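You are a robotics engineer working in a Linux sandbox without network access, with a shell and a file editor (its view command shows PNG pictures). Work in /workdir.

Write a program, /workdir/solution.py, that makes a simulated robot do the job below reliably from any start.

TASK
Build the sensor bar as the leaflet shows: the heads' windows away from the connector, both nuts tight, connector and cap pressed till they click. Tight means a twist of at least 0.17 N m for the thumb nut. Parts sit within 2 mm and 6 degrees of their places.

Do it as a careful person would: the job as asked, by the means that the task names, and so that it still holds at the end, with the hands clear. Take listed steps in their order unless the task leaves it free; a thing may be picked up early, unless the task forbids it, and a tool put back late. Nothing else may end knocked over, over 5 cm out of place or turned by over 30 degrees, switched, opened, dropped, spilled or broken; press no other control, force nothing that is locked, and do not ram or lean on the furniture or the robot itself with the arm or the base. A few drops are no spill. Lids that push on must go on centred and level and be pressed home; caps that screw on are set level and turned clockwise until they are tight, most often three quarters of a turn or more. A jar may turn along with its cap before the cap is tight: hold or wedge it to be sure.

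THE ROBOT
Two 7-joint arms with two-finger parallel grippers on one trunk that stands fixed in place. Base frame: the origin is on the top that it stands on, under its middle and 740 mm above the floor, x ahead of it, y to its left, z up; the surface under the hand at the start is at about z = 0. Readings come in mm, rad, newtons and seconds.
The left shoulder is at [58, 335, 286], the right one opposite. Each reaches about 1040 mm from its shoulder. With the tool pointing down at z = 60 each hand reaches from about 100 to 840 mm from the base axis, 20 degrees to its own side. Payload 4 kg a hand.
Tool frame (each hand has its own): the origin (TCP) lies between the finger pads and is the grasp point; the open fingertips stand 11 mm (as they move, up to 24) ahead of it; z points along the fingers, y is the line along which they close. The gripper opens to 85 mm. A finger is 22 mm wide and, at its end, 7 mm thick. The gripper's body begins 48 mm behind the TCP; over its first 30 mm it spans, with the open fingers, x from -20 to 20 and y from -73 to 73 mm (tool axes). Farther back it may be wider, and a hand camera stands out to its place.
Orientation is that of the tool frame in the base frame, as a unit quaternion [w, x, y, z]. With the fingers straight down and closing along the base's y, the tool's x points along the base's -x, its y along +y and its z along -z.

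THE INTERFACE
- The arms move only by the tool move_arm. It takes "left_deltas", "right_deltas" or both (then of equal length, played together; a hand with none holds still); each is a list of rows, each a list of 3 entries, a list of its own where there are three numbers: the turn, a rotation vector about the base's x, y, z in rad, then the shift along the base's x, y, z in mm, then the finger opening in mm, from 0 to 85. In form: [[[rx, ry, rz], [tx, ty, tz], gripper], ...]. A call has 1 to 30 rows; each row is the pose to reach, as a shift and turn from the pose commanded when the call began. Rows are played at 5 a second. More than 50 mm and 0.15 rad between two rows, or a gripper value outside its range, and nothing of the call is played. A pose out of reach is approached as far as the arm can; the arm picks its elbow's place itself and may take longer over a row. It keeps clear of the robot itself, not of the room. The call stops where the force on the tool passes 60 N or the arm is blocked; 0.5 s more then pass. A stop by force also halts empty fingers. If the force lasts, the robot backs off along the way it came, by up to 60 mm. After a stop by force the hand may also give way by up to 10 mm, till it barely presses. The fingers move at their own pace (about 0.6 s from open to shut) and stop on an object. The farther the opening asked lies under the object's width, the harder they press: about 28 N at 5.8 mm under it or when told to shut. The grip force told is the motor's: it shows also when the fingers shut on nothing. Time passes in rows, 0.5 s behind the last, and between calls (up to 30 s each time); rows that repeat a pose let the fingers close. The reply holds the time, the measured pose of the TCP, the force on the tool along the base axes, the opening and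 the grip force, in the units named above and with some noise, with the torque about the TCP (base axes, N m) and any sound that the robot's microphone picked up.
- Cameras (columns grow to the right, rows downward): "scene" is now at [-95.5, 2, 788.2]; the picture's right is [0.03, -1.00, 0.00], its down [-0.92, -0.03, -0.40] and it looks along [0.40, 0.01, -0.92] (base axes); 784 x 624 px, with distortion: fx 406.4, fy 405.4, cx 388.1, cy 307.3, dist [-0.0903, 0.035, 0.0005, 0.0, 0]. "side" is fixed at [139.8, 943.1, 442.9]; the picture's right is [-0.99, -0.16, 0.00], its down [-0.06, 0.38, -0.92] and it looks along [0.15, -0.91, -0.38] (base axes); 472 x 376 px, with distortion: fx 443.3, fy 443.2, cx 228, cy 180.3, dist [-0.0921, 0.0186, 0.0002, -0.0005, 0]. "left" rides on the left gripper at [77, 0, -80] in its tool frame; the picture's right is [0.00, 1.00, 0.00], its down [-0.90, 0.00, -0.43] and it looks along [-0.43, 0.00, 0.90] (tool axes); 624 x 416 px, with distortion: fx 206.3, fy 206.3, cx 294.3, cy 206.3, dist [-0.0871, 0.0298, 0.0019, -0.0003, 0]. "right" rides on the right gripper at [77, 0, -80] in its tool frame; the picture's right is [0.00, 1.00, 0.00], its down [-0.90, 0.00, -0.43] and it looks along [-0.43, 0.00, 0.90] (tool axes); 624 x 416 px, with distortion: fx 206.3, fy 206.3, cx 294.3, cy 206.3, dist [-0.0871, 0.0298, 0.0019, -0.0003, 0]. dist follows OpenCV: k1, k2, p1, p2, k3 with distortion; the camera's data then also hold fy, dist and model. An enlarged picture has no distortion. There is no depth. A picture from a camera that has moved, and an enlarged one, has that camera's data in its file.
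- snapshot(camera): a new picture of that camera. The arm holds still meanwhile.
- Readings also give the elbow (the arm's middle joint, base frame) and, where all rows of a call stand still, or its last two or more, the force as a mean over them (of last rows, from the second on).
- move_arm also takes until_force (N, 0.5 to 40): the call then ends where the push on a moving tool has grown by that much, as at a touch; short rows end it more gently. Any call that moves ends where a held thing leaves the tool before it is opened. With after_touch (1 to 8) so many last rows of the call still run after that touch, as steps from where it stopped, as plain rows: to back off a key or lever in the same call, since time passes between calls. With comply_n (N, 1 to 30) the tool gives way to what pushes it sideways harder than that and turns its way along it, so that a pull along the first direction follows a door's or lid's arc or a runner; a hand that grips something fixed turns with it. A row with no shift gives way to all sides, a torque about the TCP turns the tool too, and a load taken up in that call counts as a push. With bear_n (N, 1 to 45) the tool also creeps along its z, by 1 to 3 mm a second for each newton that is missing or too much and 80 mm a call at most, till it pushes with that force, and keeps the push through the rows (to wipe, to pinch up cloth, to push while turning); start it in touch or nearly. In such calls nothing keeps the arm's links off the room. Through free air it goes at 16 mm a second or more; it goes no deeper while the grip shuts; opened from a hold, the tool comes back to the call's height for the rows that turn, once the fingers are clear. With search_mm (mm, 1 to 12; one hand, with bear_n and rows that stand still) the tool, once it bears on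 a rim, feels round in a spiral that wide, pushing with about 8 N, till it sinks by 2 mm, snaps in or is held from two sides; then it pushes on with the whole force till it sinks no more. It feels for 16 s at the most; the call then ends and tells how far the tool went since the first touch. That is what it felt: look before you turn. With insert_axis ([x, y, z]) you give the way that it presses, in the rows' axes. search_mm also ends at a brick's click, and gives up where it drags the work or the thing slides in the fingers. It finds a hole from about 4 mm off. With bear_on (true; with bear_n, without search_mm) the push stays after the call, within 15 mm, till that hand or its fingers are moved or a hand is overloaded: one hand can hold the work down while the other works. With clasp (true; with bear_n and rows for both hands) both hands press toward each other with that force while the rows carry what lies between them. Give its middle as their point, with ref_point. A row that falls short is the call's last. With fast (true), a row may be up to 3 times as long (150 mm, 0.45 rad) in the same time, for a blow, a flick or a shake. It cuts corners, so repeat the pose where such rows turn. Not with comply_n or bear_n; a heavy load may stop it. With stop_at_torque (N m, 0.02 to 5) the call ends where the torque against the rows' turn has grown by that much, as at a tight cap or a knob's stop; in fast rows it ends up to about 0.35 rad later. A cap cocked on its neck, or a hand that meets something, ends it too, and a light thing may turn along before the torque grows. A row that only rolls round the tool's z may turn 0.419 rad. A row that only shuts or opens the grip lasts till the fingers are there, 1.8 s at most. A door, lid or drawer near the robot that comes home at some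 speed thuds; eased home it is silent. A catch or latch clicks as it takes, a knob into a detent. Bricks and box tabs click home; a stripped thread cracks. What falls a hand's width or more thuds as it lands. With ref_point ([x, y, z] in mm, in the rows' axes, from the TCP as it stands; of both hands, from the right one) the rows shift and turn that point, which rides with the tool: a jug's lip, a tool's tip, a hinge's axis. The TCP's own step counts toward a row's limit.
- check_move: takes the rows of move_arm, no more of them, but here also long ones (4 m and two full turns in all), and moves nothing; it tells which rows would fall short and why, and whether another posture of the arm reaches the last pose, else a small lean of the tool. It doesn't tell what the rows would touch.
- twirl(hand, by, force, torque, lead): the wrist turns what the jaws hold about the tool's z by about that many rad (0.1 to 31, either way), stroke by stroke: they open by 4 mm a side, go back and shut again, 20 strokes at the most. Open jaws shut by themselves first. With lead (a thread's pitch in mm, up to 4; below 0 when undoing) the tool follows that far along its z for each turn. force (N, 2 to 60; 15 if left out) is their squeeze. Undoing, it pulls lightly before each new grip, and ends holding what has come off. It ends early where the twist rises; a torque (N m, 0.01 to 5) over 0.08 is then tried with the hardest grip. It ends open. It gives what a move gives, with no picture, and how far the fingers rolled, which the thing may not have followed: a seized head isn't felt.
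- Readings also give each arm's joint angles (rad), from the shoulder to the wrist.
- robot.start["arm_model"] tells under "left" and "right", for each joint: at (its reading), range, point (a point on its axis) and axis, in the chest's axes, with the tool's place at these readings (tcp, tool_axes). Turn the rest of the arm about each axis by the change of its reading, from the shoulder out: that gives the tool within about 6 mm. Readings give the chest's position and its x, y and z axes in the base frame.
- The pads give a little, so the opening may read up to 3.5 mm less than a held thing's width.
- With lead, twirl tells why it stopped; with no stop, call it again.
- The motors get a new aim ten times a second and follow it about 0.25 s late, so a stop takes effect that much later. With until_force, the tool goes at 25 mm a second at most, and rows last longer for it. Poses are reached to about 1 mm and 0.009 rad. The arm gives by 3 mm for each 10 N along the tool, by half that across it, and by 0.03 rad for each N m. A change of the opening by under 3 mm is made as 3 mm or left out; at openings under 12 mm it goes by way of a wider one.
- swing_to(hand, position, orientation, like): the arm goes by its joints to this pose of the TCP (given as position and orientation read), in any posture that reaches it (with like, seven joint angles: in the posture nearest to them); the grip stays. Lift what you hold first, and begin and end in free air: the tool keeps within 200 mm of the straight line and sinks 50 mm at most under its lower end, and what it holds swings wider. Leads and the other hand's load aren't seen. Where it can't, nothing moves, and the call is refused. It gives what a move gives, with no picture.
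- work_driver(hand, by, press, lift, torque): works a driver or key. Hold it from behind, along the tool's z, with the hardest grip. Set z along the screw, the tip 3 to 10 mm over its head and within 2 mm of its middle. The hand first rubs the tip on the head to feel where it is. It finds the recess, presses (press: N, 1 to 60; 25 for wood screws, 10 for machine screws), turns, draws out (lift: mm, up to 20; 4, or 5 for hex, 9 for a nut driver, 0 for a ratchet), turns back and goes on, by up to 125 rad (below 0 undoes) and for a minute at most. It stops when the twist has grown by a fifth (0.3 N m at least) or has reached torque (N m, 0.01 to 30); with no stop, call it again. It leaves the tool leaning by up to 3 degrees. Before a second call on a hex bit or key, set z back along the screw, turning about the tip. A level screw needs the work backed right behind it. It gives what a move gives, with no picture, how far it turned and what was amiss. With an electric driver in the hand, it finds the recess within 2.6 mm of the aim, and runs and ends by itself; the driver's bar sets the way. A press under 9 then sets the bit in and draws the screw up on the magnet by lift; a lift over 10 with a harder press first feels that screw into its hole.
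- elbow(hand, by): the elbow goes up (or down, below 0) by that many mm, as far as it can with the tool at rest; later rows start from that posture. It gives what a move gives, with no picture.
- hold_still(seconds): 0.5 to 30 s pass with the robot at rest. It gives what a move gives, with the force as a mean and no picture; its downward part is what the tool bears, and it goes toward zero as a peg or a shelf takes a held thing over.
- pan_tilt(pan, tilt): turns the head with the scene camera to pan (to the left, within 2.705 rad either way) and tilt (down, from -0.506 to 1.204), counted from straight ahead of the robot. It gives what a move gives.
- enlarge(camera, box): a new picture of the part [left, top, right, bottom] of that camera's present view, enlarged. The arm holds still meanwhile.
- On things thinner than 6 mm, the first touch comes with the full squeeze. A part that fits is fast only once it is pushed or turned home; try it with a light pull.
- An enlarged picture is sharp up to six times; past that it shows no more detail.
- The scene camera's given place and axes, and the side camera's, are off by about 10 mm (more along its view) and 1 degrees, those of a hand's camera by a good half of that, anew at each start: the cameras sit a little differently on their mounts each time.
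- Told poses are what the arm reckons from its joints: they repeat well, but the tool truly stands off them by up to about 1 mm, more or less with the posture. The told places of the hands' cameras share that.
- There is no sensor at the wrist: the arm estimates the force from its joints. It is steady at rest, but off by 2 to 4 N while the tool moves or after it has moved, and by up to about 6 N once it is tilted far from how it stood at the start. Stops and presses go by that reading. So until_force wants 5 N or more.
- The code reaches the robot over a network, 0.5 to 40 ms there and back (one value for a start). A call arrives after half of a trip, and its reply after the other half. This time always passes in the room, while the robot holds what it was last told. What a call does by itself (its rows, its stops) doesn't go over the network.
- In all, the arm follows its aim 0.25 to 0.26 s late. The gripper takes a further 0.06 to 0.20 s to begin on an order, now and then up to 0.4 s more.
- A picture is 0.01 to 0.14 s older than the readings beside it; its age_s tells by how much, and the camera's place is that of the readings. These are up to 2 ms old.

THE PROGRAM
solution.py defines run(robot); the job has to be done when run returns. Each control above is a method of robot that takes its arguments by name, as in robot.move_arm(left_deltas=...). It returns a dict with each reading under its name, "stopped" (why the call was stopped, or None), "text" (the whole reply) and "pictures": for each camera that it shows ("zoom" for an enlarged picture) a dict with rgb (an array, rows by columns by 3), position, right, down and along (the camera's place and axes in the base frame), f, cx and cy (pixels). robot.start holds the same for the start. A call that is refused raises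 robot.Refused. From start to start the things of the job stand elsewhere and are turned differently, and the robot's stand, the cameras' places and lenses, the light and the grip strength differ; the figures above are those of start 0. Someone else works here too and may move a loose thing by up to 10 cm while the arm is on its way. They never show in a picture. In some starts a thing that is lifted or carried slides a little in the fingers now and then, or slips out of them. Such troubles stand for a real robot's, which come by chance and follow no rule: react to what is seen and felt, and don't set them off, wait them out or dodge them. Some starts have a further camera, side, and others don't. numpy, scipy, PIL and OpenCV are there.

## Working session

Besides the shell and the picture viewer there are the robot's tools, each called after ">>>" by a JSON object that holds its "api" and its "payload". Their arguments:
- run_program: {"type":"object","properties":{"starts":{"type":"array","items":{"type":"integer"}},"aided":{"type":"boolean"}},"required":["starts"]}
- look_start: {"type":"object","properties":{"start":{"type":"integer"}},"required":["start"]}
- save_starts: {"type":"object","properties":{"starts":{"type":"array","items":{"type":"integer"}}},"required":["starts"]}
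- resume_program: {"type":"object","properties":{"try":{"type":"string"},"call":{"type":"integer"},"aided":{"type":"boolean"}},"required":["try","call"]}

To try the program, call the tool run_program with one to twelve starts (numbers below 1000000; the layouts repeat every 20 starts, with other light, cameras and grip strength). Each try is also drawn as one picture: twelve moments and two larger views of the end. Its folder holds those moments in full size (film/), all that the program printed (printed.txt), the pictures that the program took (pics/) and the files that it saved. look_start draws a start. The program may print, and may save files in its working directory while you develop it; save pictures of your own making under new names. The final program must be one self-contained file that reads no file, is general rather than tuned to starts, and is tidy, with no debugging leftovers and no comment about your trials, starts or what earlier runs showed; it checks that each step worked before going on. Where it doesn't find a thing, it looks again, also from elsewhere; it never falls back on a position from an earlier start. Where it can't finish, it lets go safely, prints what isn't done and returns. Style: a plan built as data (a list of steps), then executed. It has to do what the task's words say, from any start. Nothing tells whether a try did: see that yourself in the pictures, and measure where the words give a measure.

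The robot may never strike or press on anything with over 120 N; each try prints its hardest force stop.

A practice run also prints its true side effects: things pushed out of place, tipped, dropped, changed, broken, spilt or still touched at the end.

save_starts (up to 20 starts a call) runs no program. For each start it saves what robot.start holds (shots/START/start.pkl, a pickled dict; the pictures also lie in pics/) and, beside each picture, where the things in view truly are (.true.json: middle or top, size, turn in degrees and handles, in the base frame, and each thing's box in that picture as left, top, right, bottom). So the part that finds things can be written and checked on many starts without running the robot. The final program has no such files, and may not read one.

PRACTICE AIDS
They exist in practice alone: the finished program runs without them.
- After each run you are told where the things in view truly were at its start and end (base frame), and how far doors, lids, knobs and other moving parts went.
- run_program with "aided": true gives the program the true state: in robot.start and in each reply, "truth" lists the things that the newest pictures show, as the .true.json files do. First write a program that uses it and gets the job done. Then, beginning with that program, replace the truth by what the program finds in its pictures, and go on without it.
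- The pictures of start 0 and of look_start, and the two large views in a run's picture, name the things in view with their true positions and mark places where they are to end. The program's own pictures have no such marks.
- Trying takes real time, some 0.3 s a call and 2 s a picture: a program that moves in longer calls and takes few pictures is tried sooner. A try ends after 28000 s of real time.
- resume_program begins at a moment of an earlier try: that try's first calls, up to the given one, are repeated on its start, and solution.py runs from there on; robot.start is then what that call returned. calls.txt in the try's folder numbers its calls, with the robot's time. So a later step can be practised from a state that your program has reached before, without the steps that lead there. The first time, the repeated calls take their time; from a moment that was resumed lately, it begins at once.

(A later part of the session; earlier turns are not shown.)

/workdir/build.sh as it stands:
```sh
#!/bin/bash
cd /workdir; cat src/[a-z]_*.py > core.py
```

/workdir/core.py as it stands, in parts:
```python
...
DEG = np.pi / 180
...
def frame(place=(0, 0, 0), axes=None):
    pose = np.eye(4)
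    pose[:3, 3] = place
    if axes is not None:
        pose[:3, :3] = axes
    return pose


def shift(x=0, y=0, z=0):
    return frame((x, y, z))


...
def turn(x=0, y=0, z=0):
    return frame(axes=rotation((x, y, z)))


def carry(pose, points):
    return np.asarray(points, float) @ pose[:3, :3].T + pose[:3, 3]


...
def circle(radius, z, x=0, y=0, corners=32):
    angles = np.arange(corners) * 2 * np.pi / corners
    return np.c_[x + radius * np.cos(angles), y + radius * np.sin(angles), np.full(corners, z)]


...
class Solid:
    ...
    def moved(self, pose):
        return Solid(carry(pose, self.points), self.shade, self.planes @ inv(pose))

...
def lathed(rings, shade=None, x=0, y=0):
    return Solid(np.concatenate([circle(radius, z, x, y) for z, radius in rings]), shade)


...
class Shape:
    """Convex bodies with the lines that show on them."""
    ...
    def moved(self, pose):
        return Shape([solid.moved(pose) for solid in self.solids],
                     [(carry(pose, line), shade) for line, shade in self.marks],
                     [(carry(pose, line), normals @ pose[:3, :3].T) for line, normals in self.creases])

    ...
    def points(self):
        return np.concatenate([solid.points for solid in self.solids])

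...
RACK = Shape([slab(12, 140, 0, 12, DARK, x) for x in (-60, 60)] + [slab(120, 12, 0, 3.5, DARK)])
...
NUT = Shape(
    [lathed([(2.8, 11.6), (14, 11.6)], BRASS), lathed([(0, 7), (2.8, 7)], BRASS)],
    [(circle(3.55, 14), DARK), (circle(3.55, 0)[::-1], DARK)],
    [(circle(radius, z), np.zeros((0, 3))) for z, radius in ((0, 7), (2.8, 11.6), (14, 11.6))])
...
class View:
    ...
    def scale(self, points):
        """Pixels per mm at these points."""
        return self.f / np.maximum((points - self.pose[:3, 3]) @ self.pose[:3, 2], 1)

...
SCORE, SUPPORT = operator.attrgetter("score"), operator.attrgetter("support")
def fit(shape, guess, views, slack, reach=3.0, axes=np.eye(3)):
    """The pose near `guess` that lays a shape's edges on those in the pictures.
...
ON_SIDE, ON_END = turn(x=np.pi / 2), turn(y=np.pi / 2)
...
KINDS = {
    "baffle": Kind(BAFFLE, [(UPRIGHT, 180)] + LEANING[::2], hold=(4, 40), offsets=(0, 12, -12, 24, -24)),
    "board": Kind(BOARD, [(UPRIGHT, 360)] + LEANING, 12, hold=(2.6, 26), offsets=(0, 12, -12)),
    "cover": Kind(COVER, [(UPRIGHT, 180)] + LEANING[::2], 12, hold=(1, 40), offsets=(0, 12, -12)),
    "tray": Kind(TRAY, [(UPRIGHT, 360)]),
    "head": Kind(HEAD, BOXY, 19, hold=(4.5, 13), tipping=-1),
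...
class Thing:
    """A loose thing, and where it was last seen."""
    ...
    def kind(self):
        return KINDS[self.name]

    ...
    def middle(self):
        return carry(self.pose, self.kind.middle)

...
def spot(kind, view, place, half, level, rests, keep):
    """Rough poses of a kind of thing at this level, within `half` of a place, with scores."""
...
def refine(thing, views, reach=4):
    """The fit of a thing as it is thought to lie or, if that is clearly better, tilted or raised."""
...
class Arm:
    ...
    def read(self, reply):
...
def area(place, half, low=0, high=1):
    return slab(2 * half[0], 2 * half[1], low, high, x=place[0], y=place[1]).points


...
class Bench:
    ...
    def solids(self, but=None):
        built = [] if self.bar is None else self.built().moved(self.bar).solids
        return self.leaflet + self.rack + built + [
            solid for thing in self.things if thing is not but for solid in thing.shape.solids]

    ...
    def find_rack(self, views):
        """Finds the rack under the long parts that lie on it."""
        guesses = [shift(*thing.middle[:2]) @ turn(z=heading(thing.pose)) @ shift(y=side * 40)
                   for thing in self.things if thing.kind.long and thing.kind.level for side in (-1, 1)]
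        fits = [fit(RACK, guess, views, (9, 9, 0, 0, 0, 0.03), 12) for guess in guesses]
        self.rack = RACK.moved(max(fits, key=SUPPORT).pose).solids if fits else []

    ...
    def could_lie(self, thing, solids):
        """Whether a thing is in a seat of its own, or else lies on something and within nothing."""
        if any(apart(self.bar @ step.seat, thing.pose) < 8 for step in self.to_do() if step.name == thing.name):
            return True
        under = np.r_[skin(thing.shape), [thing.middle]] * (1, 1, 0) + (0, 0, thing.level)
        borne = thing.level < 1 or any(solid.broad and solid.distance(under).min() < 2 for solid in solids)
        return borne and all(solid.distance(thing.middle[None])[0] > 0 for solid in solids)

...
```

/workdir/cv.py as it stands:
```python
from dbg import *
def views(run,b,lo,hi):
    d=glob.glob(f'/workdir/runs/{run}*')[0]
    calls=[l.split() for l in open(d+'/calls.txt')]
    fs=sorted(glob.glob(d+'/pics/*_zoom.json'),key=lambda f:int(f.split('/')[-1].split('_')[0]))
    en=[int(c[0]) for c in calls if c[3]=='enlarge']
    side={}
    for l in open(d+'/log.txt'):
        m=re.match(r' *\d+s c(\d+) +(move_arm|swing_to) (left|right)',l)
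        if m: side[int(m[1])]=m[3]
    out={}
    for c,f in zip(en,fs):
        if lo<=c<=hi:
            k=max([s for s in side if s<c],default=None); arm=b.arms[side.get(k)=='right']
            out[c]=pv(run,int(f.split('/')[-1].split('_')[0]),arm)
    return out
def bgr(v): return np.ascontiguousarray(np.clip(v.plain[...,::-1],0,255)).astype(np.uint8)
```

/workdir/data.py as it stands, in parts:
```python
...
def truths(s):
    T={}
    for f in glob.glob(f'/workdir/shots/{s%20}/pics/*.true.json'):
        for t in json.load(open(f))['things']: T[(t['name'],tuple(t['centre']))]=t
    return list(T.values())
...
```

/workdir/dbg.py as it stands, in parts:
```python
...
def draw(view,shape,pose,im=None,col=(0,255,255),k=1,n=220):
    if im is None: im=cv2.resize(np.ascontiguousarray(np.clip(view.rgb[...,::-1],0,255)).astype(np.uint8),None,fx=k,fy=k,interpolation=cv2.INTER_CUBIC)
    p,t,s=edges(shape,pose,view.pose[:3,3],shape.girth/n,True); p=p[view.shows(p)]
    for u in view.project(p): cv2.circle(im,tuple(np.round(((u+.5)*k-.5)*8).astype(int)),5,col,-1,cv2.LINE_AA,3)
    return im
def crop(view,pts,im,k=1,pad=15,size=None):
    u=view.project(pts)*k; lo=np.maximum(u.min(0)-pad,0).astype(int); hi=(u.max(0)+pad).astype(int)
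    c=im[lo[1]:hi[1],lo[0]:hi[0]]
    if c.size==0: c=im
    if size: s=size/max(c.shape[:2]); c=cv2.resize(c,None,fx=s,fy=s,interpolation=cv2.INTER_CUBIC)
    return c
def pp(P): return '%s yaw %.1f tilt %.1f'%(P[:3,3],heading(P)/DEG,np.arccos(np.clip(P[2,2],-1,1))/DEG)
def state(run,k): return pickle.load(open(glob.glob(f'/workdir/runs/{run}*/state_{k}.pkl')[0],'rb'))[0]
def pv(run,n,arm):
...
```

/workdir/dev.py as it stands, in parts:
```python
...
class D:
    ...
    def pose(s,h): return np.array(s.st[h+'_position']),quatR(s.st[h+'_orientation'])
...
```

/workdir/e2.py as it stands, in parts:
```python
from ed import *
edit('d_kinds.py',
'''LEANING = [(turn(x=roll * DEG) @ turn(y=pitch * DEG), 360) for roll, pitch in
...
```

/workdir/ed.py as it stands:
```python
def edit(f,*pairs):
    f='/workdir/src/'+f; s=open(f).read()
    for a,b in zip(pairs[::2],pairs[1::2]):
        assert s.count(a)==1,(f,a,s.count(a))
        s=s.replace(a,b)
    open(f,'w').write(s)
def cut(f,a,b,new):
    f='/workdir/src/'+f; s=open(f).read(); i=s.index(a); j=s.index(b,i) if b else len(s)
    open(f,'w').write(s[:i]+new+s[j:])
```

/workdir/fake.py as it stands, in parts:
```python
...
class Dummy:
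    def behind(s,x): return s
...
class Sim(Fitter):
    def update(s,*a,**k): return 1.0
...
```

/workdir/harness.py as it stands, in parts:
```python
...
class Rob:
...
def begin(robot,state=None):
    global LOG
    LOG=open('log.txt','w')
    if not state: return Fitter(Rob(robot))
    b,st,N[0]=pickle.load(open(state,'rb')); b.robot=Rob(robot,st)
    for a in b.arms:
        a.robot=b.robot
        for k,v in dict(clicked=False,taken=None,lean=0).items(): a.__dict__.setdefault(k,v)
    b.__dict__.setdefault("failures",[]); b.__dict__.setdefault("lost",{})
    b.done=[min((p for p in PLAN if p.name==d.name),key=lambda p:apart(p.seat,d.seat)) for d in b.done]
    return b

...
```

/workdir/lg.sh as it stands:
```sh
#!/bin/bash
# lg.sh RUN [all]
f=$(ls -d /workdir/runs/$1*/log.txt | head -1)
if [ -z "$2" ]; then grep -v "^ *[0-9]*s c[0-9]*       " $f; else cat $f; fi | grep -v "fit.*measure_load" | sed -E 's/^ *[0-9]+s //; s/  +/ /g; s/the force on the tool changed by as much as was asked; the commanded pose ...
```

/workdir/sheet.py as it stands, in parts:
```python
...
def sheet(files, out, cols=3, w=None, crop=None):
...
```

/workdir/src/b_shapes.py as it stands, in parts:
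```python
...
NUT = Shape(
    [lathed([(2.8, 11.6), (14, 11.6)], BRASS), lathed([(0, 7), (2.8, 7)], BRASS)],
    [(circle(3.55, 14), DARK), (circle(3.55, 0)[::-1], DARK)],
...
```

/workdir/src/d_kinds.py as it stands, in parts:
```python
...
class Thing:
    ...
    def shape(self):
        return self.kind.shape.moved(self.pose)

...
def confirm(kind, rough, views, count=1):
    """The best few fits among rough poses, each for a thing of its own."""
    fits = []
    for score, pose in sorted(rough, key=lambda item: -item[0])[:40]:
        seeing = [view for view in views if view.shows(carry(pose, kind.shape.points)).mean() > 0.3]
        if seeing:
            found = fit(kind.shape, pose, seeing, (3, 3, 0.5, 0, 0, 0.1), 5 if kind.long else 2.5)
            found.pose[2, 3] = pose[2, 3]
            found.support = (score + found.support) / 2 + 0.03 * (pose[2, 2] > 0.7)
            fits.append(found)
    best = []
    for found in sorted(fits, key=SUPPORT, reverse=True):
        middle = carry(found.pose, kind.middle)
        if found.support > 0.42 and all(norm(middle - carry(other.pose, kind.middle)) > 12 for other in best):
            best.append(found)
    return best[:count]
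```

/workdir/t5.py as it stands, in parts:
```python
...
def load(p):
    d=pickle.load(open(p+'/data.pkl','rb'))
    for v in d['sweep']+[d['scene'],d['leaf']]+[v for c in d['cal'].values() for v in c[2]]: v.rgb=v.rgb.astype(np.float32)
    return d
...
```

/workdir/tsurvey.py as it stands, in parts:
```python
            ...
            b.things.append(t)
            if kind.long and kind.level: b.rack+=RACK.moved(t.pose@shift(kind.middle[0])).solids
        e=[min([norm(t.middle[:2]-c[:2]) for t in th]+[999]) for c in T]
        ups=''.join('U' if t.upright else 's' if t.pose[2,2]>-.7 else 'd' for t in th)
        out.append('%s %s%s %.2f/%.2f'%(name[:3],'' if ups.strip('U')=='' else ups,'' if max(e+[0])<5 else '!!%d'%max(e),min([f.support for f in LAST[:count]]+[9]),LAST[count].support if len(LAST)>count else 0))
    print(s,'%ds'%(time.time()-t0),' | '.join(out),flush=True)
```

```bash
cd /workdir && export OMP_NUM_THREADS=1 OPENBLAS_NUM_THREADS=1 && sed -n 40,70p fake.py; python3 - <<'E'
s=open('/workdir/tsurvey.py').read()
s=s.replace("            if kind.long and kind.level: b.rack+=RACK.moved(t.pose@shift(kind.middle[0])).solids\n","")
s=s.replace("    print(s,'%ds'","""    _f=core.fit; FS=[]
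    core.fit=lambda *a,**k:(FS.append(_f(*a,**k)),FS[-1])[1]
    b.find_rack([v.behind(b.solids()) for v,_ in views]); core.fit=_f
    B=[t for t in b.things if t.name=='board'][0]; P=max(FS,key=SUPPORT); out.append('RACK %s %s'%(pp(inv(B.pose)@P.pose),['%.2f'%f.support for f in FS]))
    print(s,'%ds'""")
open('/workdir/tsurvey.py','w').write(s)
E
(timeout 560 python3 tsurvey.py 0 1 2 3 4 5 6 7 8 9 > /tmp/a 2>&1 & timeout 560 python3 tsurvey.py 10 11 12 13 14 15 16 17 18 19 > /tmp/b 2>&1; wait); cat /tmp/a /tmp/b | sed -E 's/ \| (red|gre|yel|pur) [0-9./]+//g'
```

```text
        return r
def make(n):
    st=pickle.load(open(f'shots/{n}/start.pkl','rb')); b=Sim(Fake(st)); b.notes=[]
    d=pickle.load(open(RUNS[n]+'/data.pkl','rb')); b.bar=d['cal']['left'][1]
    for a in b.arms: a.bar=b.bar
    T=truths(n); l=[t for t in T if t['name']=='leaflet']
    b.leaflet=LEAFLET.moved(shift(*l[0]['centre'][:2])@turn(z=l[0]['yaw']*DEG)@shift(y=-96.5) if l else flattened(d['leaflet'])).solids
    for k,kind in KINDS.items():
        if k=='tray':
            h=[t for t in T if t['name']=='sensor head'][0]; c=true_of(n,k)[0]; b.things.append(Thing(k,shift(*c[:2])@turn(z=h['yaw']*DEG))); continue
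        for t in T:
            if t['name']==NAMES.get(k,k):
                rest=turn(y=np.pi/2) if t['tilt']>45 else UPRIGHT
                b.things.append(Thing(k,shift(*t['centre'][:2],kind.level)@turn(z=t['yaw']*DEG)@kind.lying(rest)))
                if kind.long and kind.level: b.rack+=RACK.moved(b.things[-1].pose@shift(kind.middle[0])).solids
    for a in b.arms: b.park(a)
    return b
if __name__=='__main__':
  for n in map(int,sys.argv[1:]):
    t=time.time(); b=make(n)
    for step in PLAN:
        try:
            try: b.do(step)
            except Trouble as e:
                b.notes.append(f'({e} {[f.name for f in traceback.extract_tb(e.__traceback__)][2:]})'); b.recover(True); b.do(step)
        except Trouble as e:
            b.notes.append(f'\n   !!{step.name}: {e} {[f.name for f in traceback.extract_tb(e.__traceback__)][2:]}\n')
            for a in b.arms:
                a.load=None
                if a not in b.parked: a.slide(shift(z=80)@a.aim)
            b.things=[t for t in b.things if t is not next((t for t in b.things if t.name==step.name),None)]; b.done.append(step)
0 82s baf  1.27/0.95 | boa  1.12/0.88 | cov  1.04/0.63 | tra  0.97/0.50 | hea  0.95/0.75 | red s 0.97/0.00 | gre  1.07/0.00 | yel d 1.01/0.00 | pur  1.07/0.00 | nut  1.33/0.00 | cap  1.22/0.00 | con s 0.88/0.46 | RACK [ 10.73 -41.38 -12.  ] yaw 179.9 tilt 0.0 ['0.39', '-0.15', '0.42', '0.09']
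1 71s baf  1.23/0.87 | boa  1.45/1.07 | cov  1.26/0.82 | tra  1.05/0.46 | hea  1.17/0.53 | red  1.02/0.00 | gre  1.10/0.00 | yel  1.19/0.00 | pur  1.25/0.00 | nut  1.32/0.00 | cap  1.28/0.00 | con s 0.75/0.50 | RACK [ 10.24 -40.41 -12.  ] yaw -0.1 tilt 0.0 ['0.38', '-0.11', '0.38', '0.05']
2 79s baf  1.04/0.71 | boa  1.21/0.87 | cov  1.17/0.86 | tra  1.07/0.48 | hea  1.28/0.64 | red  1.05/0.00 | gre  0.95/0.00 | yel d 0.99/0.00 | pur  1.18/0.00 | nut  1.23/0.00 | cap s 1.08/0.00 | con s 0.73/0.00 | RACK [ 14.25 -40.14 -12.  ] yaw 0.0 tilt 0.0 ['0.46', '0.04', '0.46', '0.02']
3 81s baf  1.19/0.80 | boa  1.51/1.17 | cov  1.30/0.81 | tra  0.76/0.00 | hea  0.71/0.57 | red  1.06/0.00 | gre  0.93/0.00 | yel  1.11/0.00 | pur  0.98/0.00 | nut  1.16/0.00 | cap s 1.05/0.00 | con s 0.88/0.49 | RACK [  9.98 -40.05 -12.  ] yaw 179.9 tilt 0.0 ['0.45', '-0.07', '0.49', '0.10']
4 71s baf  1.25/0.85 | boa  1.52/1.10 | cov  1.18/0.72 | tra  0.69/0.00 | hea  0.81/0.56 | red s 1.01/0.00 | gre  0.96/0.00 | yel  1.05/0.00 | pur  0.96/0.00 | nut  1.29/0.00 | cap  1.14/0.00 | con s 0.83/0.42 | RACK [ 10.17 -40.13 -12.  ] yaw 0.0 tilt 0.0 ['0.54', '0.02', '0.54', '0.08']
5 88s baf  1.25/0.95 | boa  1.43/1.01 | cov  1.25/0.79 | tra  0.63/0.00 | hea  1.13/0.56 | red  1.12/0.00 | gre  1.00/0.00 | yel  1.08/0.00 | pur  1.06/0.00 | nut Ud 1.08/0.00 | cap d 1.19/0.00 | con s 0.75/0.51 | RACK [ 10.69 -40.14 -12.  ] yaw -180.0 tilt 0.0 ['0.39', '-0.09', '0.47', '0.05']
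10 91s baf  0.94/0.70 | boa  1.03/0.83 | cov  1.07/0.61 | tra  0.63/0.00 | hea  1.14/0.55 | red  1.08/0.00 | gre  1.03/0.00 | yel  1.15/0.00 | pur  1.06/0.00 | nut  1.17/0.00 | cap  1.25/0.00 | con s 0.67/0.00 | RACK [ 14.06 -41.02 -12.  ] yaw -0.4 tilt 0.0 ['0.44', '-0.03', '0.44', '0.07']
11 64s baf  1.10/0.82 | boa  1.39/1.12 | cov  1.24/0.71 | tra  0.71/0.00 | hea  1.21/0.70 | red  1.04/0.00 | gre  1.02/0.00 | yel  1.12/0.00 | pur  1.03/0.00 | nut  1.21/0.00 | cap s 1.17/0.00 | con s 0.79/0.44 | RACK [ 10.8  -39.61 -12.  ] yaw 0.1 tilt 0.0 ['0.36', '-0.02', '0.36', '0.10']
12 80s baf  1.28/0.90 | boa  1.29/1.05 | cov  1.20/0.72 | tra  0.62/0.00 | hea  1.24/0.52 | red  1.06/0.00 | gre  1.09/0.00 | yel d 1.16/0.00 | pur  1.04/0.00 | nut  1.26/0.00 | cap s 1.17/0.00 | con s 0.71/0.50 | RACK [ 10.06 -39.81 -12.  ] yaw -180.0 tilt 0.0 ['0.39', '-0.11', '0.43', '0.10']
13 80s baf  1.08/0.71 | boa  1.38/1.07 | cov  1.38/0.82 | tra  0.74/0.00 | hea  1.34/0.55 | red  1.04/0.00 | gre  1.00/0.00 | yel  1.05/0.00 | pur  1.02/0.00 | nut Ud 1.08/0.00 | cap  1.25/0.00 | con s 0.78/0.46 | RACK [ 10.22 -40.32 -12.  ] yaw 179.9 tilt 0.0 ['0.42', '-0.10', '0.49', '0.09']
14 67s baf  1.20/0.78 | boa  1.39/1.07 | cov  1.15/0.69 | tra  0.62/0.00 | hea  0.84/0.58 | red d 1.01/0.00 | gre  1.02/0.00 | yel  1.03/0.00 | pur  1.00/0.00 | nut  1.26/0.00 | cap s 1.12/0.00 | con s 0.64/0.49 | RACK [ 10.34 -40.52 -12.  ] yaw 0.1 tilt 0.0 ['0.55', '0.01', '0.55', '0.15']
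15 77s baf  1.16/0.84 | boa  1.02/0.72 | cov  0.91/0.57 | tra  0.88/0.00 | hea  1.36/0.69 | red  1.20/0.00 | gre s 1.08/0.00 | yel  1.14/0.00 | pur  1.09/0.00 | nut  1.19/0.00 | cap  1.22/0.00 | con s 0.74/0.55 | RACK [ 11.89 -38.03 -12.  ] yaw 179.6 tilt 0.0 ['0.24', '-0.12', '0.25', '0.12']
16 76s baf  1.05/0.75 | boa  1.45/1.09 | cov  1.29/0.79 | tra  0.70/0.00 | hea  1.20/0.56 | red  1.06/0.00 | gre  0.97/0.00 | yel  1.03/0.87 | pur  0.98/0.00 | nut  1.23/0.00 | cap s 1.17/0.00 | con s 0.92/0.47 | RACK [ 10.9  -40.09 -12.  ] yaw -0.1 tilt 0.0 ['0.44', '0.01', '0.44', '0.16']
```

```bash
cd /workdir && export OMP_NUM_THREADS=1 OPENBLAS_NUM_THREADS=1 && python3 - <<'E'
s=open('/workdir/fake.py').read()
s=s.replace("if kind.long and kind.level: b.rack+=RACK.moved(b.things[-1].pose@shift(kind.middle[0])).solids","if k=='board': b.rack=RACK.moved(b.things[-1].pose@shift(10,-40,-12)).solids")
open('/workdir/fake.py','w').write(s)
s=open('/workdir/dbg.py').read()
s=s.replace("def state(run,k): return pickle.load(open(glob.glob(f'/workdir/runs/{run}*/state_{k}.pkl')[0],'rb'))[0]",
"""def oldrack(b):
    if 'racks' in b.__dict__:
        p=b.racks[0].points; c=p.mean(0); d=[s.points.mean(0) for s in b.racks]; yaw=np.arctan2(*(p[1]-p[6])[1::-1]) 
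        v=d[0]-d[1]; yaw=np.arctan2(v[1],v[0])-np.pi/2+np.arctan2(5,80)
        b.rack=RACK.moved(shift(*c[:2])@turn(z=yaw)@shift(-5,-40)).solids; del b.racks
    return b
def state(run,k): return oldrack(pickle.load(open(glob.glob(f'/workdir/runs/{run}*/state_{k}.pkl')[0],'rb'))[0])""")
open('/workdir/dbg.py','w').write(s)
s=open('/workdir/harness.py').read()
s=s.replace("b.robot=Rob(robot,st)","b.robot=Rob(robot,st); oldrack(b)")
open('/workdir/harness.py','w').write(s)
E
cat > t41.py <<'E'
from cv import *
from data import truths
print([(s,t['name'],t['tilt']) for s in range(20) for t in truths(s) if t['tilt'] and 'round' not in t['name']])
b=state('035_start337','t553')
V=views('035_start337',b,556,650); ims=[]
for c,p in ((560,shift(314.74,267.17,23.6)@turn(z=178.6*DEG)@ON_SIDE),(589,shift(318,271.8,12)),(594,shift(318.47,274.4,12)),(621,shift(311,271.5,12)),(641,shift(315,276,12))):
    if c==560: p=shift(314.74,267.17,12)
    t=Thing('nut',p); t0=time.time(); b.things.insert(0,t); e=b.update(t,V[c],True); f=refine(t,[V[c].behind(b.solids(t))]); b.things.remove(t)
    print(c,'%.2f'%e,pp(t.pose),t.middle,'|','%.2f'%f.score,pp(f.pose),carry(f.pose,t.kind.middle),'%.1fs'%(time.time()-t0))
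    ims.append(crop(V[c],area((312,272),(35,35),0,28),draw(V[c],Shape(b.rack),np.eye(4),draw(V[c],NUT,f.pose),col=(0,0,255),n=600),size=330))
sheet(ims,'v/s.png',5)
E
python3 t41.py
```

```text
[(15, 'green lens', 90)]
560 1.11 [313.86 273.6   14.62] yaw 165.9 tilt 22.0 [314.5  276.15  21.11] | 0.58 [313.46 273.91  14.67] yaw 159.3 tilt 22.0 [314.39 276.37  21.16] 5.5s
589 1.15 [305.44 271.66   6.22] yaw 88.9 tilt 45.0 [310.39 271.56  11.17] | 0.59 [305.51 271.7    6.19] yaw 88.7 tilt 45.0 [310.46 271.59  11.14] 5.4s
594 1.37 [305.83 272.32   6.22] yaw 83.0 tilt 45.0 [310.75 271.72  11.17] | 0.67 [305.76 272.13   6.25] yaw 84.2 tilt 45.0 [310.69 271.63  11.2 ] 6.0s
621 1.44 [305.67 272.25   6.22] yaw 83.0 tilt 45.0 [310.58 271.64  11.17] | 0.69 [305.57 272.09   6.27] yaw 83.7 tilt 45.0 [310.49 271.55  11.22] 5.6s
641 1.37 [306.   272.5    6.22] yaw 81.3 tilt 45.0 [310.9  271.76  11.17] | 0.68 [305.91 272.19   6.26] yaw 83.8 tilt 45.0 [310.83 271.65  11.21] 6.1s
```

View /workdir/v/s.png

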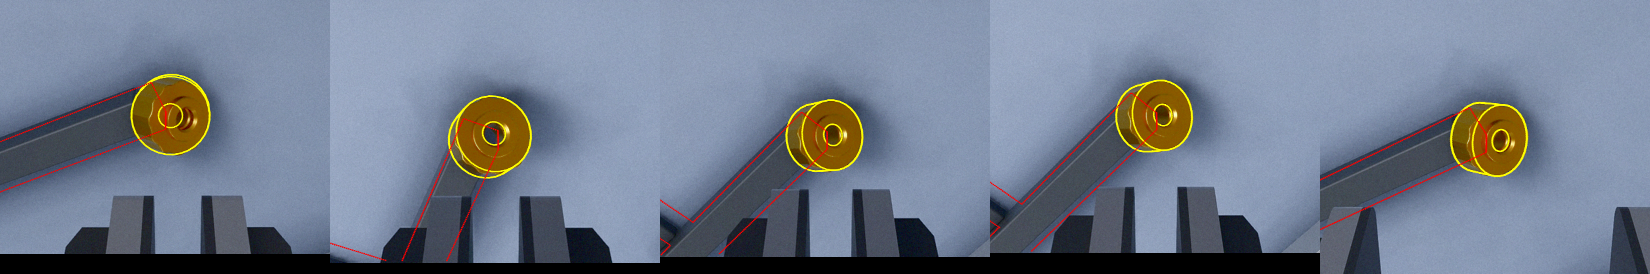

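```bash
cd /workdir && export OMP_NUM_THREADS=1 OPENBLAS_NUM_THREADS=1 && cat > t42.py <<'E'
from cv import *
b=state('035_start337','t553')
V=views('035_start337',b,556,650); vs=[V[c] for c in (560,589,594,621,626,636,644,646)]
k=KINDS['nut']
P=shift(310.6,271.6,12)@turn(z=83*DEG)@turn(x=45*DEG)@UPSIDE_DOWN@frame(-k.middle)
def N(R=11.6,r=7,c=2.8,h=3.55,T=14): return Shape([lathed([(c,R),(T,R)],BRASS),lathed([(0,r),(c,r)],BRASS)],[(circle(h,T),DARK),(circle(h,0)[::-1],DARK)],[(circle(a,z),np.zeros((0,3))) for z,a in((0,r),(c,R),(T,R))])
f=fit(N(),P,vs,(3,3,3,.2,.2,.2),3); P=f.pose; print(f.score,pp(P),Thing('nut',P).middle,Thing('nut',P).level)
for kk,vals in dict(R=(11.3,11.6,11.9),r=(5.5,6,6.5,7,7.5),c=(2,2.5,3,3.5,4),h=(2.5,3,3.55,4)).items():
    print(kk,[(x,'%.2f'%fit(N(**{kk:x}),P,vs,(2,2,2,.1,.1,.1),2).score) for x in vals])
print([ '%.2f'%fit(N(),P,[v],LYING,3).support for v in vs])
sheet([crop(v,area((311,272),(16,16),0,24),draw(v,N(),P,k=3,n=100),k=3,size=400) for v in vs],'v/s.png',4)
E
python3 t42.py
```

```text
0.7038085102351964 [317.02 271.57  18.84] yaw 85.0 tilt 141.4 [312.66 271.71  13.37] 0.680712300760419
R [(11.3, '0.67'), (11.6, '0.71'), (11.9, '0.57')]
r [(5.5, '0.63'), (6, '0.64'), (6.5, '0.68'), (7, '0.71'), (7.5, '0.66')]
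c [(2, '0.63'), (2.5, '0.68'), (3, '0.71'), (3.5, '0.69'), (4, '0.64')]
h [(2.5, '0.70'), (3, '0.72'), (3.55, '0.71'), (4, '0.71')]
['1.85', '1.63', '1.74', '1.85', '1.65', '2.05', '1.68', '1.90']
```

View /workdir/v/s.png

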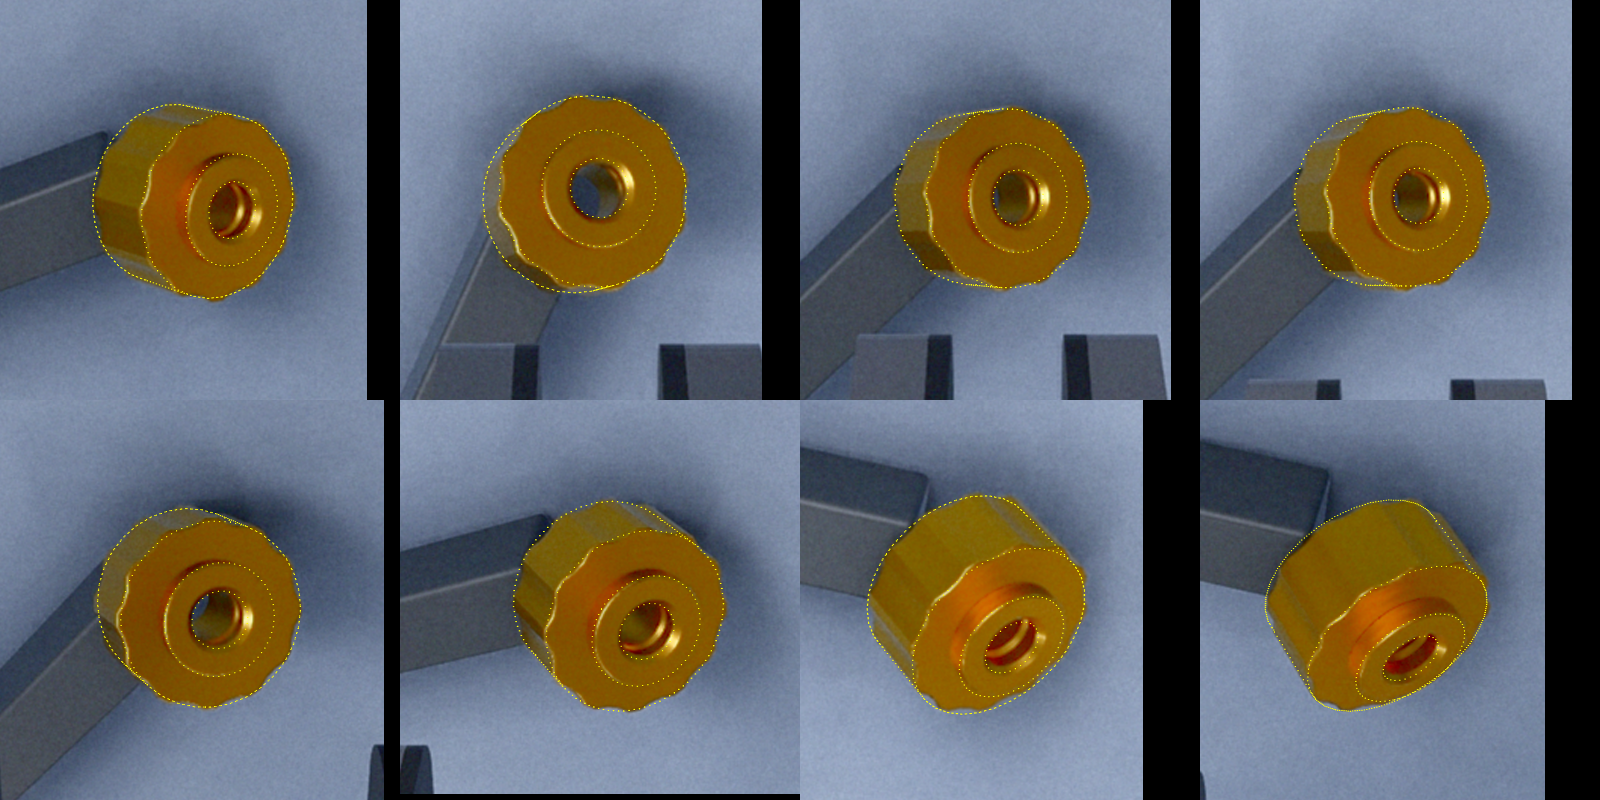

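```bash
cd /workdir && export OMP_NUM_THREADS=1 OPENBLAS_NUM_THREADS=1 && sed -i 's/(2.8, 11.6)/(3, 11.6)/g; s/(2.8, 7)/(3, 7)/' src/b_shapes.py && ./build.sh && cat > t43.py <<'E'
from cv import *
b=state('035_start337','t553')
V=views('035_start337',b,556,650); k=KINDS['nut']; S=b.solids()
for c in (560,589,594):
    v=V[c].behind(S)
    for rest in k.all_rests:
        for sc,p in spot(k,v,(314,274),(16,16),0,[rest],1):
            f=fit(NUT,p,[v],(3,3,.5,0,0,.1),2.5); g=fit(NUT,p,[v],(3,3,1,.12,.12,.1),2.5)
            print(c,'%.2f'%sc,pp(p),b.could_lie(Thing('nut',p),S),'%.2f %.2f'%(f.support,g.support),pp(g.pose))
E
python3 t43.py
```

```text
560 1.26 [311.9 269.1   0. ] yaw 0.0 tilt 0.0 True 0.60 0.73 [312.53 270.39  -0.22] yaw 5.1 tilt 10.3
560 1.17 [313.27 261.4   11.6 ] yaw 179.8 tilt 90.0 True 0.39 0.44 [311.56 261.94  11.58] yaw 175.9 tilt 87.9
560 1.25 [314.14 260.75  11.6 ] yaw 6.9 tilt 90.0 True 0.40 0.41 [312.88 261.73  11.71] yaw 2.5 tilt 86.6
560 1.12 [312.6 268.4  14. ] yaw 0.0 tilt 180.0 True 0.66 0.79 [311.39 269.64  13.23] yaw 2.6 tilt 165.4
560 1.48 [310.   270.82   2.62] yaw 83.0 tilt 22.0 True 0.81 1.50 [306.2  271.15   3.93] yaw 81.5 tilt 37.9
560 1.62 [306.29 271.8    6.08] yaw 83.0 tilt 45.0 True 1.29 1.46 [306.78 272.15   6.65] yaw 81.6 tilt 38.6
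560 1.30 [308.87 264.76   9.63] yaw 152.1 tilt 68.0 True 0.81 0.87 [308.35 263.82   9.38] yaw 154.4 tilt 74.5
560 1.32 [316.35 279.03  16.  ] yaw -28.1 tilt 112.0 True 0.86 1.01 [316.33 279.62  15.85] yaw -29.4 tilt 103.1
560 1.60 [317.51 271.28  18.1 ] yaw -97.2 tilt 135.0 True 1.30 1.96 [317.08 271.26  18.89] yaw -97.7 tilt 141.7
560 1.55 [315.9  270.17  17.33] yaw -97.2 tilt 158.0 True 0.83 1.77 [316.71 270.62  17.48] yaw -98.2 tilt 141.8
589 1.18 [311.2 270.5   0. ] yaw 0.0 tilt 0.0 True 0.69 1.37 [306.83 268.74  -0.52] yaw 0.5 tilt 25.0
589 0.97 [304.73 265.84  11.6 ] yaw 124.5 tilt 90.0 True 0.57 0.86 [304.79 267.27  10.7 ] yaw 120.7 tilt 80.0
589 1.16 [320.95 272.03  11.6 ] yaw 96.8 tilt 90.0 True 0.46 0.64 [320.56 272.08  12.12] yaw 96.4 tilt 97.7
589 1.20 [309.8 269.8  14. ] yaw 0.0 tilt 180.0 True 0.55 0.60 [310.03 269.94  13.51] yaw 4.4 tilt 168.6
589 1.75 [308.88 269.29   2.62] yaw 117.6 tilt 22.0 True 0.93 1.26 [307.46 269.58   1.29] yaw 116.1 tilt 26.3
589 1.47 [304.85 271.91   6.08] yaw 89.9 tilt 45.0 True 1.22 1.38 [305.84 271.65   6.02] yaw 92.5 tilt 41.9
589 1.37 [303.31 271.91   9.63] yaw 89.9 tilt 68.0 True 0.85 1.26 [306.85 272.04   7.74] yaw 91.6 tilt 42.0
589 1.31 [314.9  279.59  16.  ] yaw -14.2 tilt 112.0 True 0.69 0.77 [313.26 278.31  14.98] yaw -14.4 tilt 116.3
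589 1.45 [316.82 272.47  18.1 ] yaw -83.4 tilt 135.0 True 1.17 1.62 [315.58 271.35  16.52] yaw -81.7 tilt 141.5
589 1.65 [314.23 271.7   17.33] yaw -62.7 tilt 158.0 True 1.01 1.28 [315.04 271.2   16.43] yaw -69.0 tilt 151.8
594 1.28 [311.9 269.1   0. ] yaw 0.0 tilt 0.0 True 0.58 0.86 [308.16 266.1   -0.27] yaw -5.4 tilt 26.7
594 1.09 [307.21 264.05  11.6 ] yaw 145.2 tilt 90.0 True 0.32 0.77 [307.68 265.51  12.66] yaw 144.8 tilt 80.3
594 1.17 [318.55 275.83  11.6 ] yaw 131.4 tilt 90.0 True 0.52 0.80 [318.59 277.19  12.93] yaw 130.5 tilt 96.8
594 1.07 [311.9 269.1  14. ] yaw 0.0 tilt 180.0 True 0.46 0.92 [312.66 270.22  12.83] yaw 0.3 tilt 155.8
594 1.70 [311.1  266.95   2.62] yaw 145.2 tilt 22.0 True 0.62 0.85 [308.83 267.48   2.25] yaw 135.8 tilt 27.1
594 1.58 [305.7  273.09   6.08] yaw 76.1 tilt 45.0 True 1.46 1.37 [306.12 271.93   5.76] yaw 80.7 tilt 39.7
594 1.34 [304.01 271.91   9.63] yaw 89.9 tilt 68.0 True 0.62 1.12 [305.72 272.93   8.29] yaw 85.2 tilt 50.4
594 1.24 [317.05 279.03  16.  ] yaw -28.1 tilt 112.0 True 0.86 0.89 [316.68 279.19  15.52] yaw -29.0 tilt 108.8
594 1.42 [316.11 270.58  18.1 ] yaw -97.2 tilt 135.0 True 1.37 1.59 [316.22 270.89  17.42] yaw -97.0 tilt 141.4
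594 1.64 [314.35 271.05  17.33] yaw -41.9 tilt 158.0 True 0.69 0.77 [314.65 272.27  16.94] yaw -45.7 tilt 153.1
```

```bash
cd /workdir && export OMP_NUM_THREADS=1 OPENBLAS_NUM_THREADS=1 && cat > e3.py <<'E'
from ed import *
edit('d_kinds.py','''            found = fit(kind.shape, pose, seeing, (3, 3, 0.5, 0, 0, 0.1), 5 if kind.long else 2.5)
            found.pose[2, 3] = pose[2, 3]
''','''            tilt = 0.12 * (abs(pose[2, :3]).max() < 0.95)      # only a thing that leans may lean more or less
            found = fit(kind.shape, pose, seeing, (3, 3, 0.5, tilt, tilt, 0.1), 5 if kind.long else 2.5)
            was, now = (carry(one, kind.shape.points)[:, 2].min() for one in (pose, found.pose))
            found.pose[2, 3] += was - now
''')
E
python3 e3.py; ./build.sh; python3 t41.py
```

```text
[(15, 'green lens', 90)]
560 1.91 [316.89 270.92  18.15] yaw -98.0 tilt 141.7 [312.55 271.13  12.66] | 0.78 [316.88 270.93  18.15] yaw -98.1 tilt 141.7 [312.55 271.14  12.65] 7.5s
589 1.39 [315.33 271.25  17.96] yaw -65.8 tilt 149.0 [311.76 270.73  11.96] | 0.65 [315.93 271.58  17.88] yaw -63.0 tilt 149.0 [312.39 270.9   11.89] 7.1s
594 1.07 [320.72 278.24  30.05] yaw -63.2 tilt 147.1 [317.4  276.38  24.17] | 0.52 [320.71 277.77  29.95] yaw -65.7 tilt 147.1 [317.32 276.07  24.07] 7.1s
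621 1.46 [306.29 272.06   4.91] yaw 80.3 tilt 38.8 [310.67 271.71  10.36] | 0.70 [305.78 271.81   4.95] yaw 79.6 tilt 38.8 [310.15 271.4   10.4 ] 7.5s
641 1.75 [316.76 271.07  18.18] yaw -92.5 tilt 140.9 [312.34 271.2   12.75] | 0.73 [316.76 271.07  18.2 ] yaw -92.3 tilt 140.9 [312.35 271.19  12.77] 7.7s
```

```bash
cd /workdir && export OMP_NUM_THREADS=1 OPENBLAS_NUM_THREADS=1 && cat > e3.py <<'E'
from ed import *
edit('d_kinds.py','''            found.support = (score + found.support) / 2 + 0.03 * (pose[2, 2] > 0.7)
''','''            detail = max(1, seeing[0].scale(pose[:3, 3]))
            found.support = (score + detail * found.support) / (1 + detail) + 0.03 * (pose[2, 2] > 0.7)
''')
E
python3 e3.py; ./build.sh; python3 t41.py; sed -n 1,200p runs/035_start338/log.txt >/dev/null; W=160 ./lg.sh 035_start338 | awk '/STEP 6 baffle/{f=1} f' | grep -v "fit .* evidence" | head -120
```

```text
[(15, 'green lens', 90)]
560 1.90 [316.89 270.93  18.15] yaw -98.0 tilt 141.7 [312.55 271.13  12.66] | 0.78 [316.89 270.93  18.15] yaw -98.1 tilt 141.7 [312.55 271.14  12.66] 8.2s
589 1.27 [306.23 271.65   5.33] yaw 92.7 tilt 41.0 [310.82 271.62  10.61] | 0.64 [305.72 270.95   5.32] yaw 95.5 tilt 41.0 [310.31 271.14  10.6 ] 8.1s
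594 1.76 [316.43 271.04  18.17] yaw -85.3 tilt 141.6 [312.08 271.23  12.69] | 0.72 [316.49 271.12  18.14] yaw -85.7 tilt 141.5 [312.15 271.34  12.65] 8.6s
621 1.67 [316.35 271.    18.15] yaw -89.7 tilt 141.2 [311.98 271.27  12.7 ] | 0.69 [316.38 271.02  18.11] yaw -89.8 tilt 141.2 [312.01 271.3   12.66] 8.0s
641 1.83 [316.51 270.72  18.17] yaw -99.1 tilt 141.2 [312.13 270.92  12.71] | 0.75 [316.74 271.05  18.18] yaw -98.7 tilt 141.2 [312.35 271.22  12.72] 7.9s
c299 STEP 6 baffle
c303 update baffle 0.66 [577.5 267.39 0. ] yaw 54.2 tilt 0.0
c304 search baffle [577.07 267.16 0. ] yaw 54.2 tilt 0.0
c304 update baffle 0.68 [577.07 267.16 0. ] yaw 54.2 tilt 0.0
c304 fit 112 refine score 0.71 sup 0.68 [-0.05 0.14 0.23] [ 0.02 -0.02 -0. ]
c304 fit 113 refine score 0.72 sup 0.69 [ 0.17 -0.23 0.65] [ 0.09 -0.2 -0.08]
c309 fit 114 refine score 0.32 sup 0.33 [0.1 0.1 0.09] [ 0.05 -0.03 -0.01]
c309 fit 115 refine score 0.32 sup 0.33 [-0.05 0.02 0.04] [ 0.12 0.08 -0. ]
c311 !! take the left hand stopped short: stopped in row 6 (left hand): TOUCH
c311 TROUBLE baffle the left hand stopped short: stopped in row 6 (left hand): TOUCH
c311 == saved t311
c311 RECOVER True
c318 fit 116 measure_bar score 0.74 sup 1.31 [ 0.59 0.22 -0.27] [-0.25 0.28 -0.05]
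c318 fit 117 sits score 0.82 sup 1.87 [0.18 0.2 0.3 ] [-0.48 0.01 -0.14]
c318 sits head True
c318 inspect head True
c321 fit 118 measure_bar score 0.71 sup 1.47 [ 0.09 0.14 -0.16] [-0.11 -0.03 -0.07]
c321 fit 119 sits score 0.81 sup 1.83 [-0.09 0.03 0.34] [-0.19 -0.09 -0.4 ]
c321 sits head True
c321 inspect head True
c324 fit 120 measure_bar score 0.66 sup 1.45 [-0.1 -0.15 -0.12] [ 0. 0.08 -0.01]
c324 fit 121 sits score 0.75 sup 1.65 [-0.23 -0.36 0.26] [-0.39 -0.23 0.03]
c324 sits head True
c324 inspect head True
c327 fit 122 measure_bar score 0.63 sup 1.36 [ 0.05 -0.09 0.22] [0.09 0.09 0.04]
c327 fit 123 sits score 0.72 sup 1.58 [-0.15 0.03 0.18] [-0.32 0.05 0.2 ]
c327 sits head True
c327 inspect head True
c327 STEP 6 baffle
c329 search baffle 
c329 search baffle [630.72 244.23 0. ] yaw 59.9 tilt 0.0
c329 update baffle 0.68 [630.72 244.23 0. ] yaw 59.9 tilt 0.0
c330 search baffle [630.3 244.84 0. ] yaw 60.0 tilt 0.0
c330 update baffle 0.58 [630.3 244.84 0. ] yaw 60.0 tilt 0.0
c330 fit 128 refine score 0.58 sup 0.58 [0.09 0.12 0.14] [0.13 0.02 0.01]
c330 fit 129 refine score 0.59 sup 0.59 [-0.27 -0.25 0.64] [ 0.06 0.39 -0.02]
c332 search baffle 
c332 search baffle [630.61 244.32 0. ] yaw 59.9 tilt 0.0
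c332 update baffle 0.56 [630.61 244.32 0. ] yaw 59.9 tilt 0.0
c333 search baffle [630.28 244.86 0. ] yaw 60.0 tilt 0.0
c333 update baffle 0.53 [630.28 244.86 0. ] yaw 60.0 tilt 0.0
c333 fit 134 refine score 0.58 sup 0.53 [0.03 0.1 0.09] [ 0.04 -0.01 -0.01]
c333 fit 135 refine score 0.59 sup 0.55 [ 0.05 1.31 -1.52] [ 1.6 0.55 -0.06]
c335 search baffle [612.1 213.9 0. ] yaw 60.0 tilt 0.0; [608.88 203.29 17.55] yaw 61.5 tilt 11.0
c339 update baffle 0.62 [612.1 213.9 0. ] yaw 60.0 tilt 0.0
c340 search baffle [612.14 213.8 0. ] yaw 60.0 tilt 0.0
c340 update baffle 0.59 [612.14 213.8 0. ] yaw 60.0 tilt 0.0
c340 fit 139 refine score 0.60 sup 0.59 [0.1 0.06 0.13] [0.05 0.08 0. ]
c340 fit 140 refine score 0.60 sup 0.59 [-0.34 -0.12 0.53] [-0.07 0.35 -0.08]
c342 search baffle [604.59 199.81 0. ] yaw 60.1 tilt 0.0
c342 update baffle 0.53 [604.59 199.81 0. ] yaw 60.1 tilt 0.0
c343 search baffle [604.45 199.96 0. ] yaw 60.1 tilt 0.0
c343 search baffle [630.31 244.84 0. ] yaw 60.1 tilt 0.0
c343 update baffle 0.64 [630.31 244.84 0. ] yaw 60.1 tilt 0.0
c343 fit 146 refine score 0.66 sup 0.64 [ 0.02 -0. 0.03] [-0.02 0.06 -0.02]
c343 fit 147 refine score 0.68 sup 0.66 [-0.11 -0.3 -0.31] [-0.55 0.71 -0.27]
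c365 search baffle [ 513.68 -659.12 17.55] yaw -5.5 tilt 11.0; [ 458.42 -659.14 17.55] yaw -5.5 tilt 11.0; [ 198.29 -659.23 17.55] yaw -174.5 tilt 11.0
c369 update baffle 0.51 [ 513.68 -659.12 17.55] yaw -5.5 tilt 11.0
c370 search baffle 
c370 search baffle [ 464.87 -661.56 17.55] yaw -175.4 tilt 11.0
c370 update baffle 0.36 [ 513.68 -659.12 17.55] yaw -5.5 tilt 11.0
c370 fit 151 refine score 0.37 sup 0.36 [ 0.16 -2.43 -0.04] [-0. 0. 0.9]
c370 fit 152 refine score 0.56 sup 0.56 [1.65 2.13 5.04] [ 0.39 -10.31 4.22]
c372 update baffle 0.47 [ 458.42 -659.14 17.55] yaw -5.5 tilt 11.0
c373 search baffle 
c373 search baffle [ 438.93 -661.53 17.55] yaw -4.6 tilt 11.0
c373 update baffle 0.35 [ 458.42 -659.14 17.55] yaw -5.5 tilt 11.0
c373 fit 156 refine score 0.36 sup 0.35 [ 0. -2.39 -0.02] [-0.01 -0.01 0.88]
c373 fit 157 refine score 0.54 sup 0.53 [4.43 2.47 7.41] [ -4.61 -11.02 5.12]
c375 search baffle 
c375 search baffle [ 327.29 -690.8 0. ] yaw -179.9 tilt 0.0
c375 update baffle 0.61 [ 327.29 -690.8 0. ] yaw -179.9 tilt 0.0
c376 search baffle [ 335.52 -691. 0. ] yaw 0.1 tilt 0.0
c376 update baffle 0.64 [ 335.52 -691. 0. ] yaw 0.1 tilt 0.0
c376 fit 162 refine score 0.55 sup 0.64 [ 0.22 0.03 -0.05] [-0.04 0.01 -0. ]
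c376 fit 163 refine score 0.55 sup 0.63 [1.62 0.7 4.59] [-3.6 0.32 -0.09]
c376 search baffle [308.8 14.02 46.55] yaw -88.3 tilt 11.0; [308.16 -20.52 26.49] yaw 90.0 tilt 22.0; [298.45 11.97 36.49] yaw 90.0 tilt 22.0
c379 update tray 0.72 [ 333.98 -297.87 0. ] yaw -92.5 tilt 0.0
c379 update nut 0.78 [240.99 -90.07 0. ] yaw 2.5 tilt 0.0
c379 search green lens 
c379 search green lens 
c379 update green lens 0.39 [175.65 62.01 0. ] yaw 1.1 tilt 0.0
c379 update purple lens 0.84 [408.3 -51.28 0. ] yaw 1.6 tilt 0.0
c379 search baffle [322.06 1.66 29. ] yaw 90.0 tilt 0.0
c379 update baffle 0.58 [322.06 1.66 29. ] yaw 90.0 tilt 0.0
c380 search baffle [327.68 -8.7 29. ] yaw 90.1 tilt 0.0
c380 search baffle [322.87 -14.12 19. ] yaw 90.1 tilt 0.0
c380 update baffle 0.43 [322.06 1.66 29. ] yaw 90.0 tilt 0.0
c380 fit 173 refine score 0.41 sup 0.43 [-0.48 -0.27 -0.02] [-0.01 0.01 0.04]
c380 fit 174 refine score 0.44 sup 0.45 [-1.63 1.49 -5.03] [ 3.47 -0.05 -1.1 ]
c382 update tray 0.71 [ 333.98 -297.87 0. ] yaw -92.5 tilt 0.0
c382 update nut 0.75 [240.99 -90.07 0. ] yaw 2.5 tilt 0.0
c382 search green lens 
c382 search green lens 
c382 update green lens 0.00 [175.65 62.01 0. ] yaw 1.1 tilt 0.0
c382 update purple lens 0.84 [408.3 -51.28 0. ] yaw 1.6 tilt 0.0
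c382 search baffle [319.11 -16.58 19. ] yaw 90.1 tilt 0.0
c382 update baffle 0.51 [319.11 -16.58 19. ] yaw 90.1 tilt 0.0
c383 search baffle [318.58 -17.31 19. ] yaw 90.1 tilt 0.0
c383 update baffle 0.46 [318.58 -17.31 19. ] yaw 90.1 tilt 0.0
c383 fit 183 refine score 0.45 sup 0.46 [ 0.06 0.7 -0.1 ] [-0.02 0.01 0.01]
c383 fit 184 refine score 0.27 sup 0.27 [ 4.14 0.27 -1.44] [ 2.44 -15.25 0.6 ]
c385 update tray 0.65 [ 333.98 -297.87 0. ] yaw -92.5 tilt 0.0
c385 update nut 0.77 [240.99 -90.07 0. ] yaw 2.5 tilt 0.0
c385 update green lens 0.55 [175.65 62.01 0. ] yaw 1.1 tilt 0.0
c385 update purple lens 0.87 [408.3 -51.28 0. ] yaw 1.6 tilt 0.0
c385 search baffle 
c385 search baffle [318.4 3.58 26.49] yaw 90.1 tilt 22.0
c385 update baffle 0.79 [318.4 3.58 26.49] yaw 90.1 tilt 22.0
c386 search baffle [322.76 6.44 19. ] yaw 90.1 tilt 0.0
c386 update baffle 0.48 [322.76 6.44 19. ] yaw 90.1 tilt 0.0
c386 fit 193 refine score 0.45 sup 0.48 [ 0.02 0. -0.04] [-0.05 0.02 0.02]
c386 fit 194 refine score 0.55 sup 0.52 [-4.75 1.17 2.15] [-0.07 17.48 -0.01]
c393 search baffle [630.14 244.49 0. ] yaw 60.0 tilt 0.0; [627.77 246.96 17.55] yaw 58.1 tilt 11.0
c395 update baffle 0.79 [630.14 244.49 0. ] yaw 60.0 tilt 0.0
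c396 search baffle [630.17 244.5 0. ] yaw 60.0 tilt 0.0
c396 update baffle 0.64 [630.17 244.5 0. ] yaw 60.0 tilt 0.0
c396 fit 198 refine score 0.60 sup 0.64 [-0.01 -0.03 0.15] [0.07 0.07 0. ]
c396 fit 199 refine score 0.65 sup 0.70 [-0.02 0.22 0.59] [0.41 0.14 0.05]
c398 update baffle 0.48 [627.77 246.96 17.55] yaw 58.1 tilt 11.0
```

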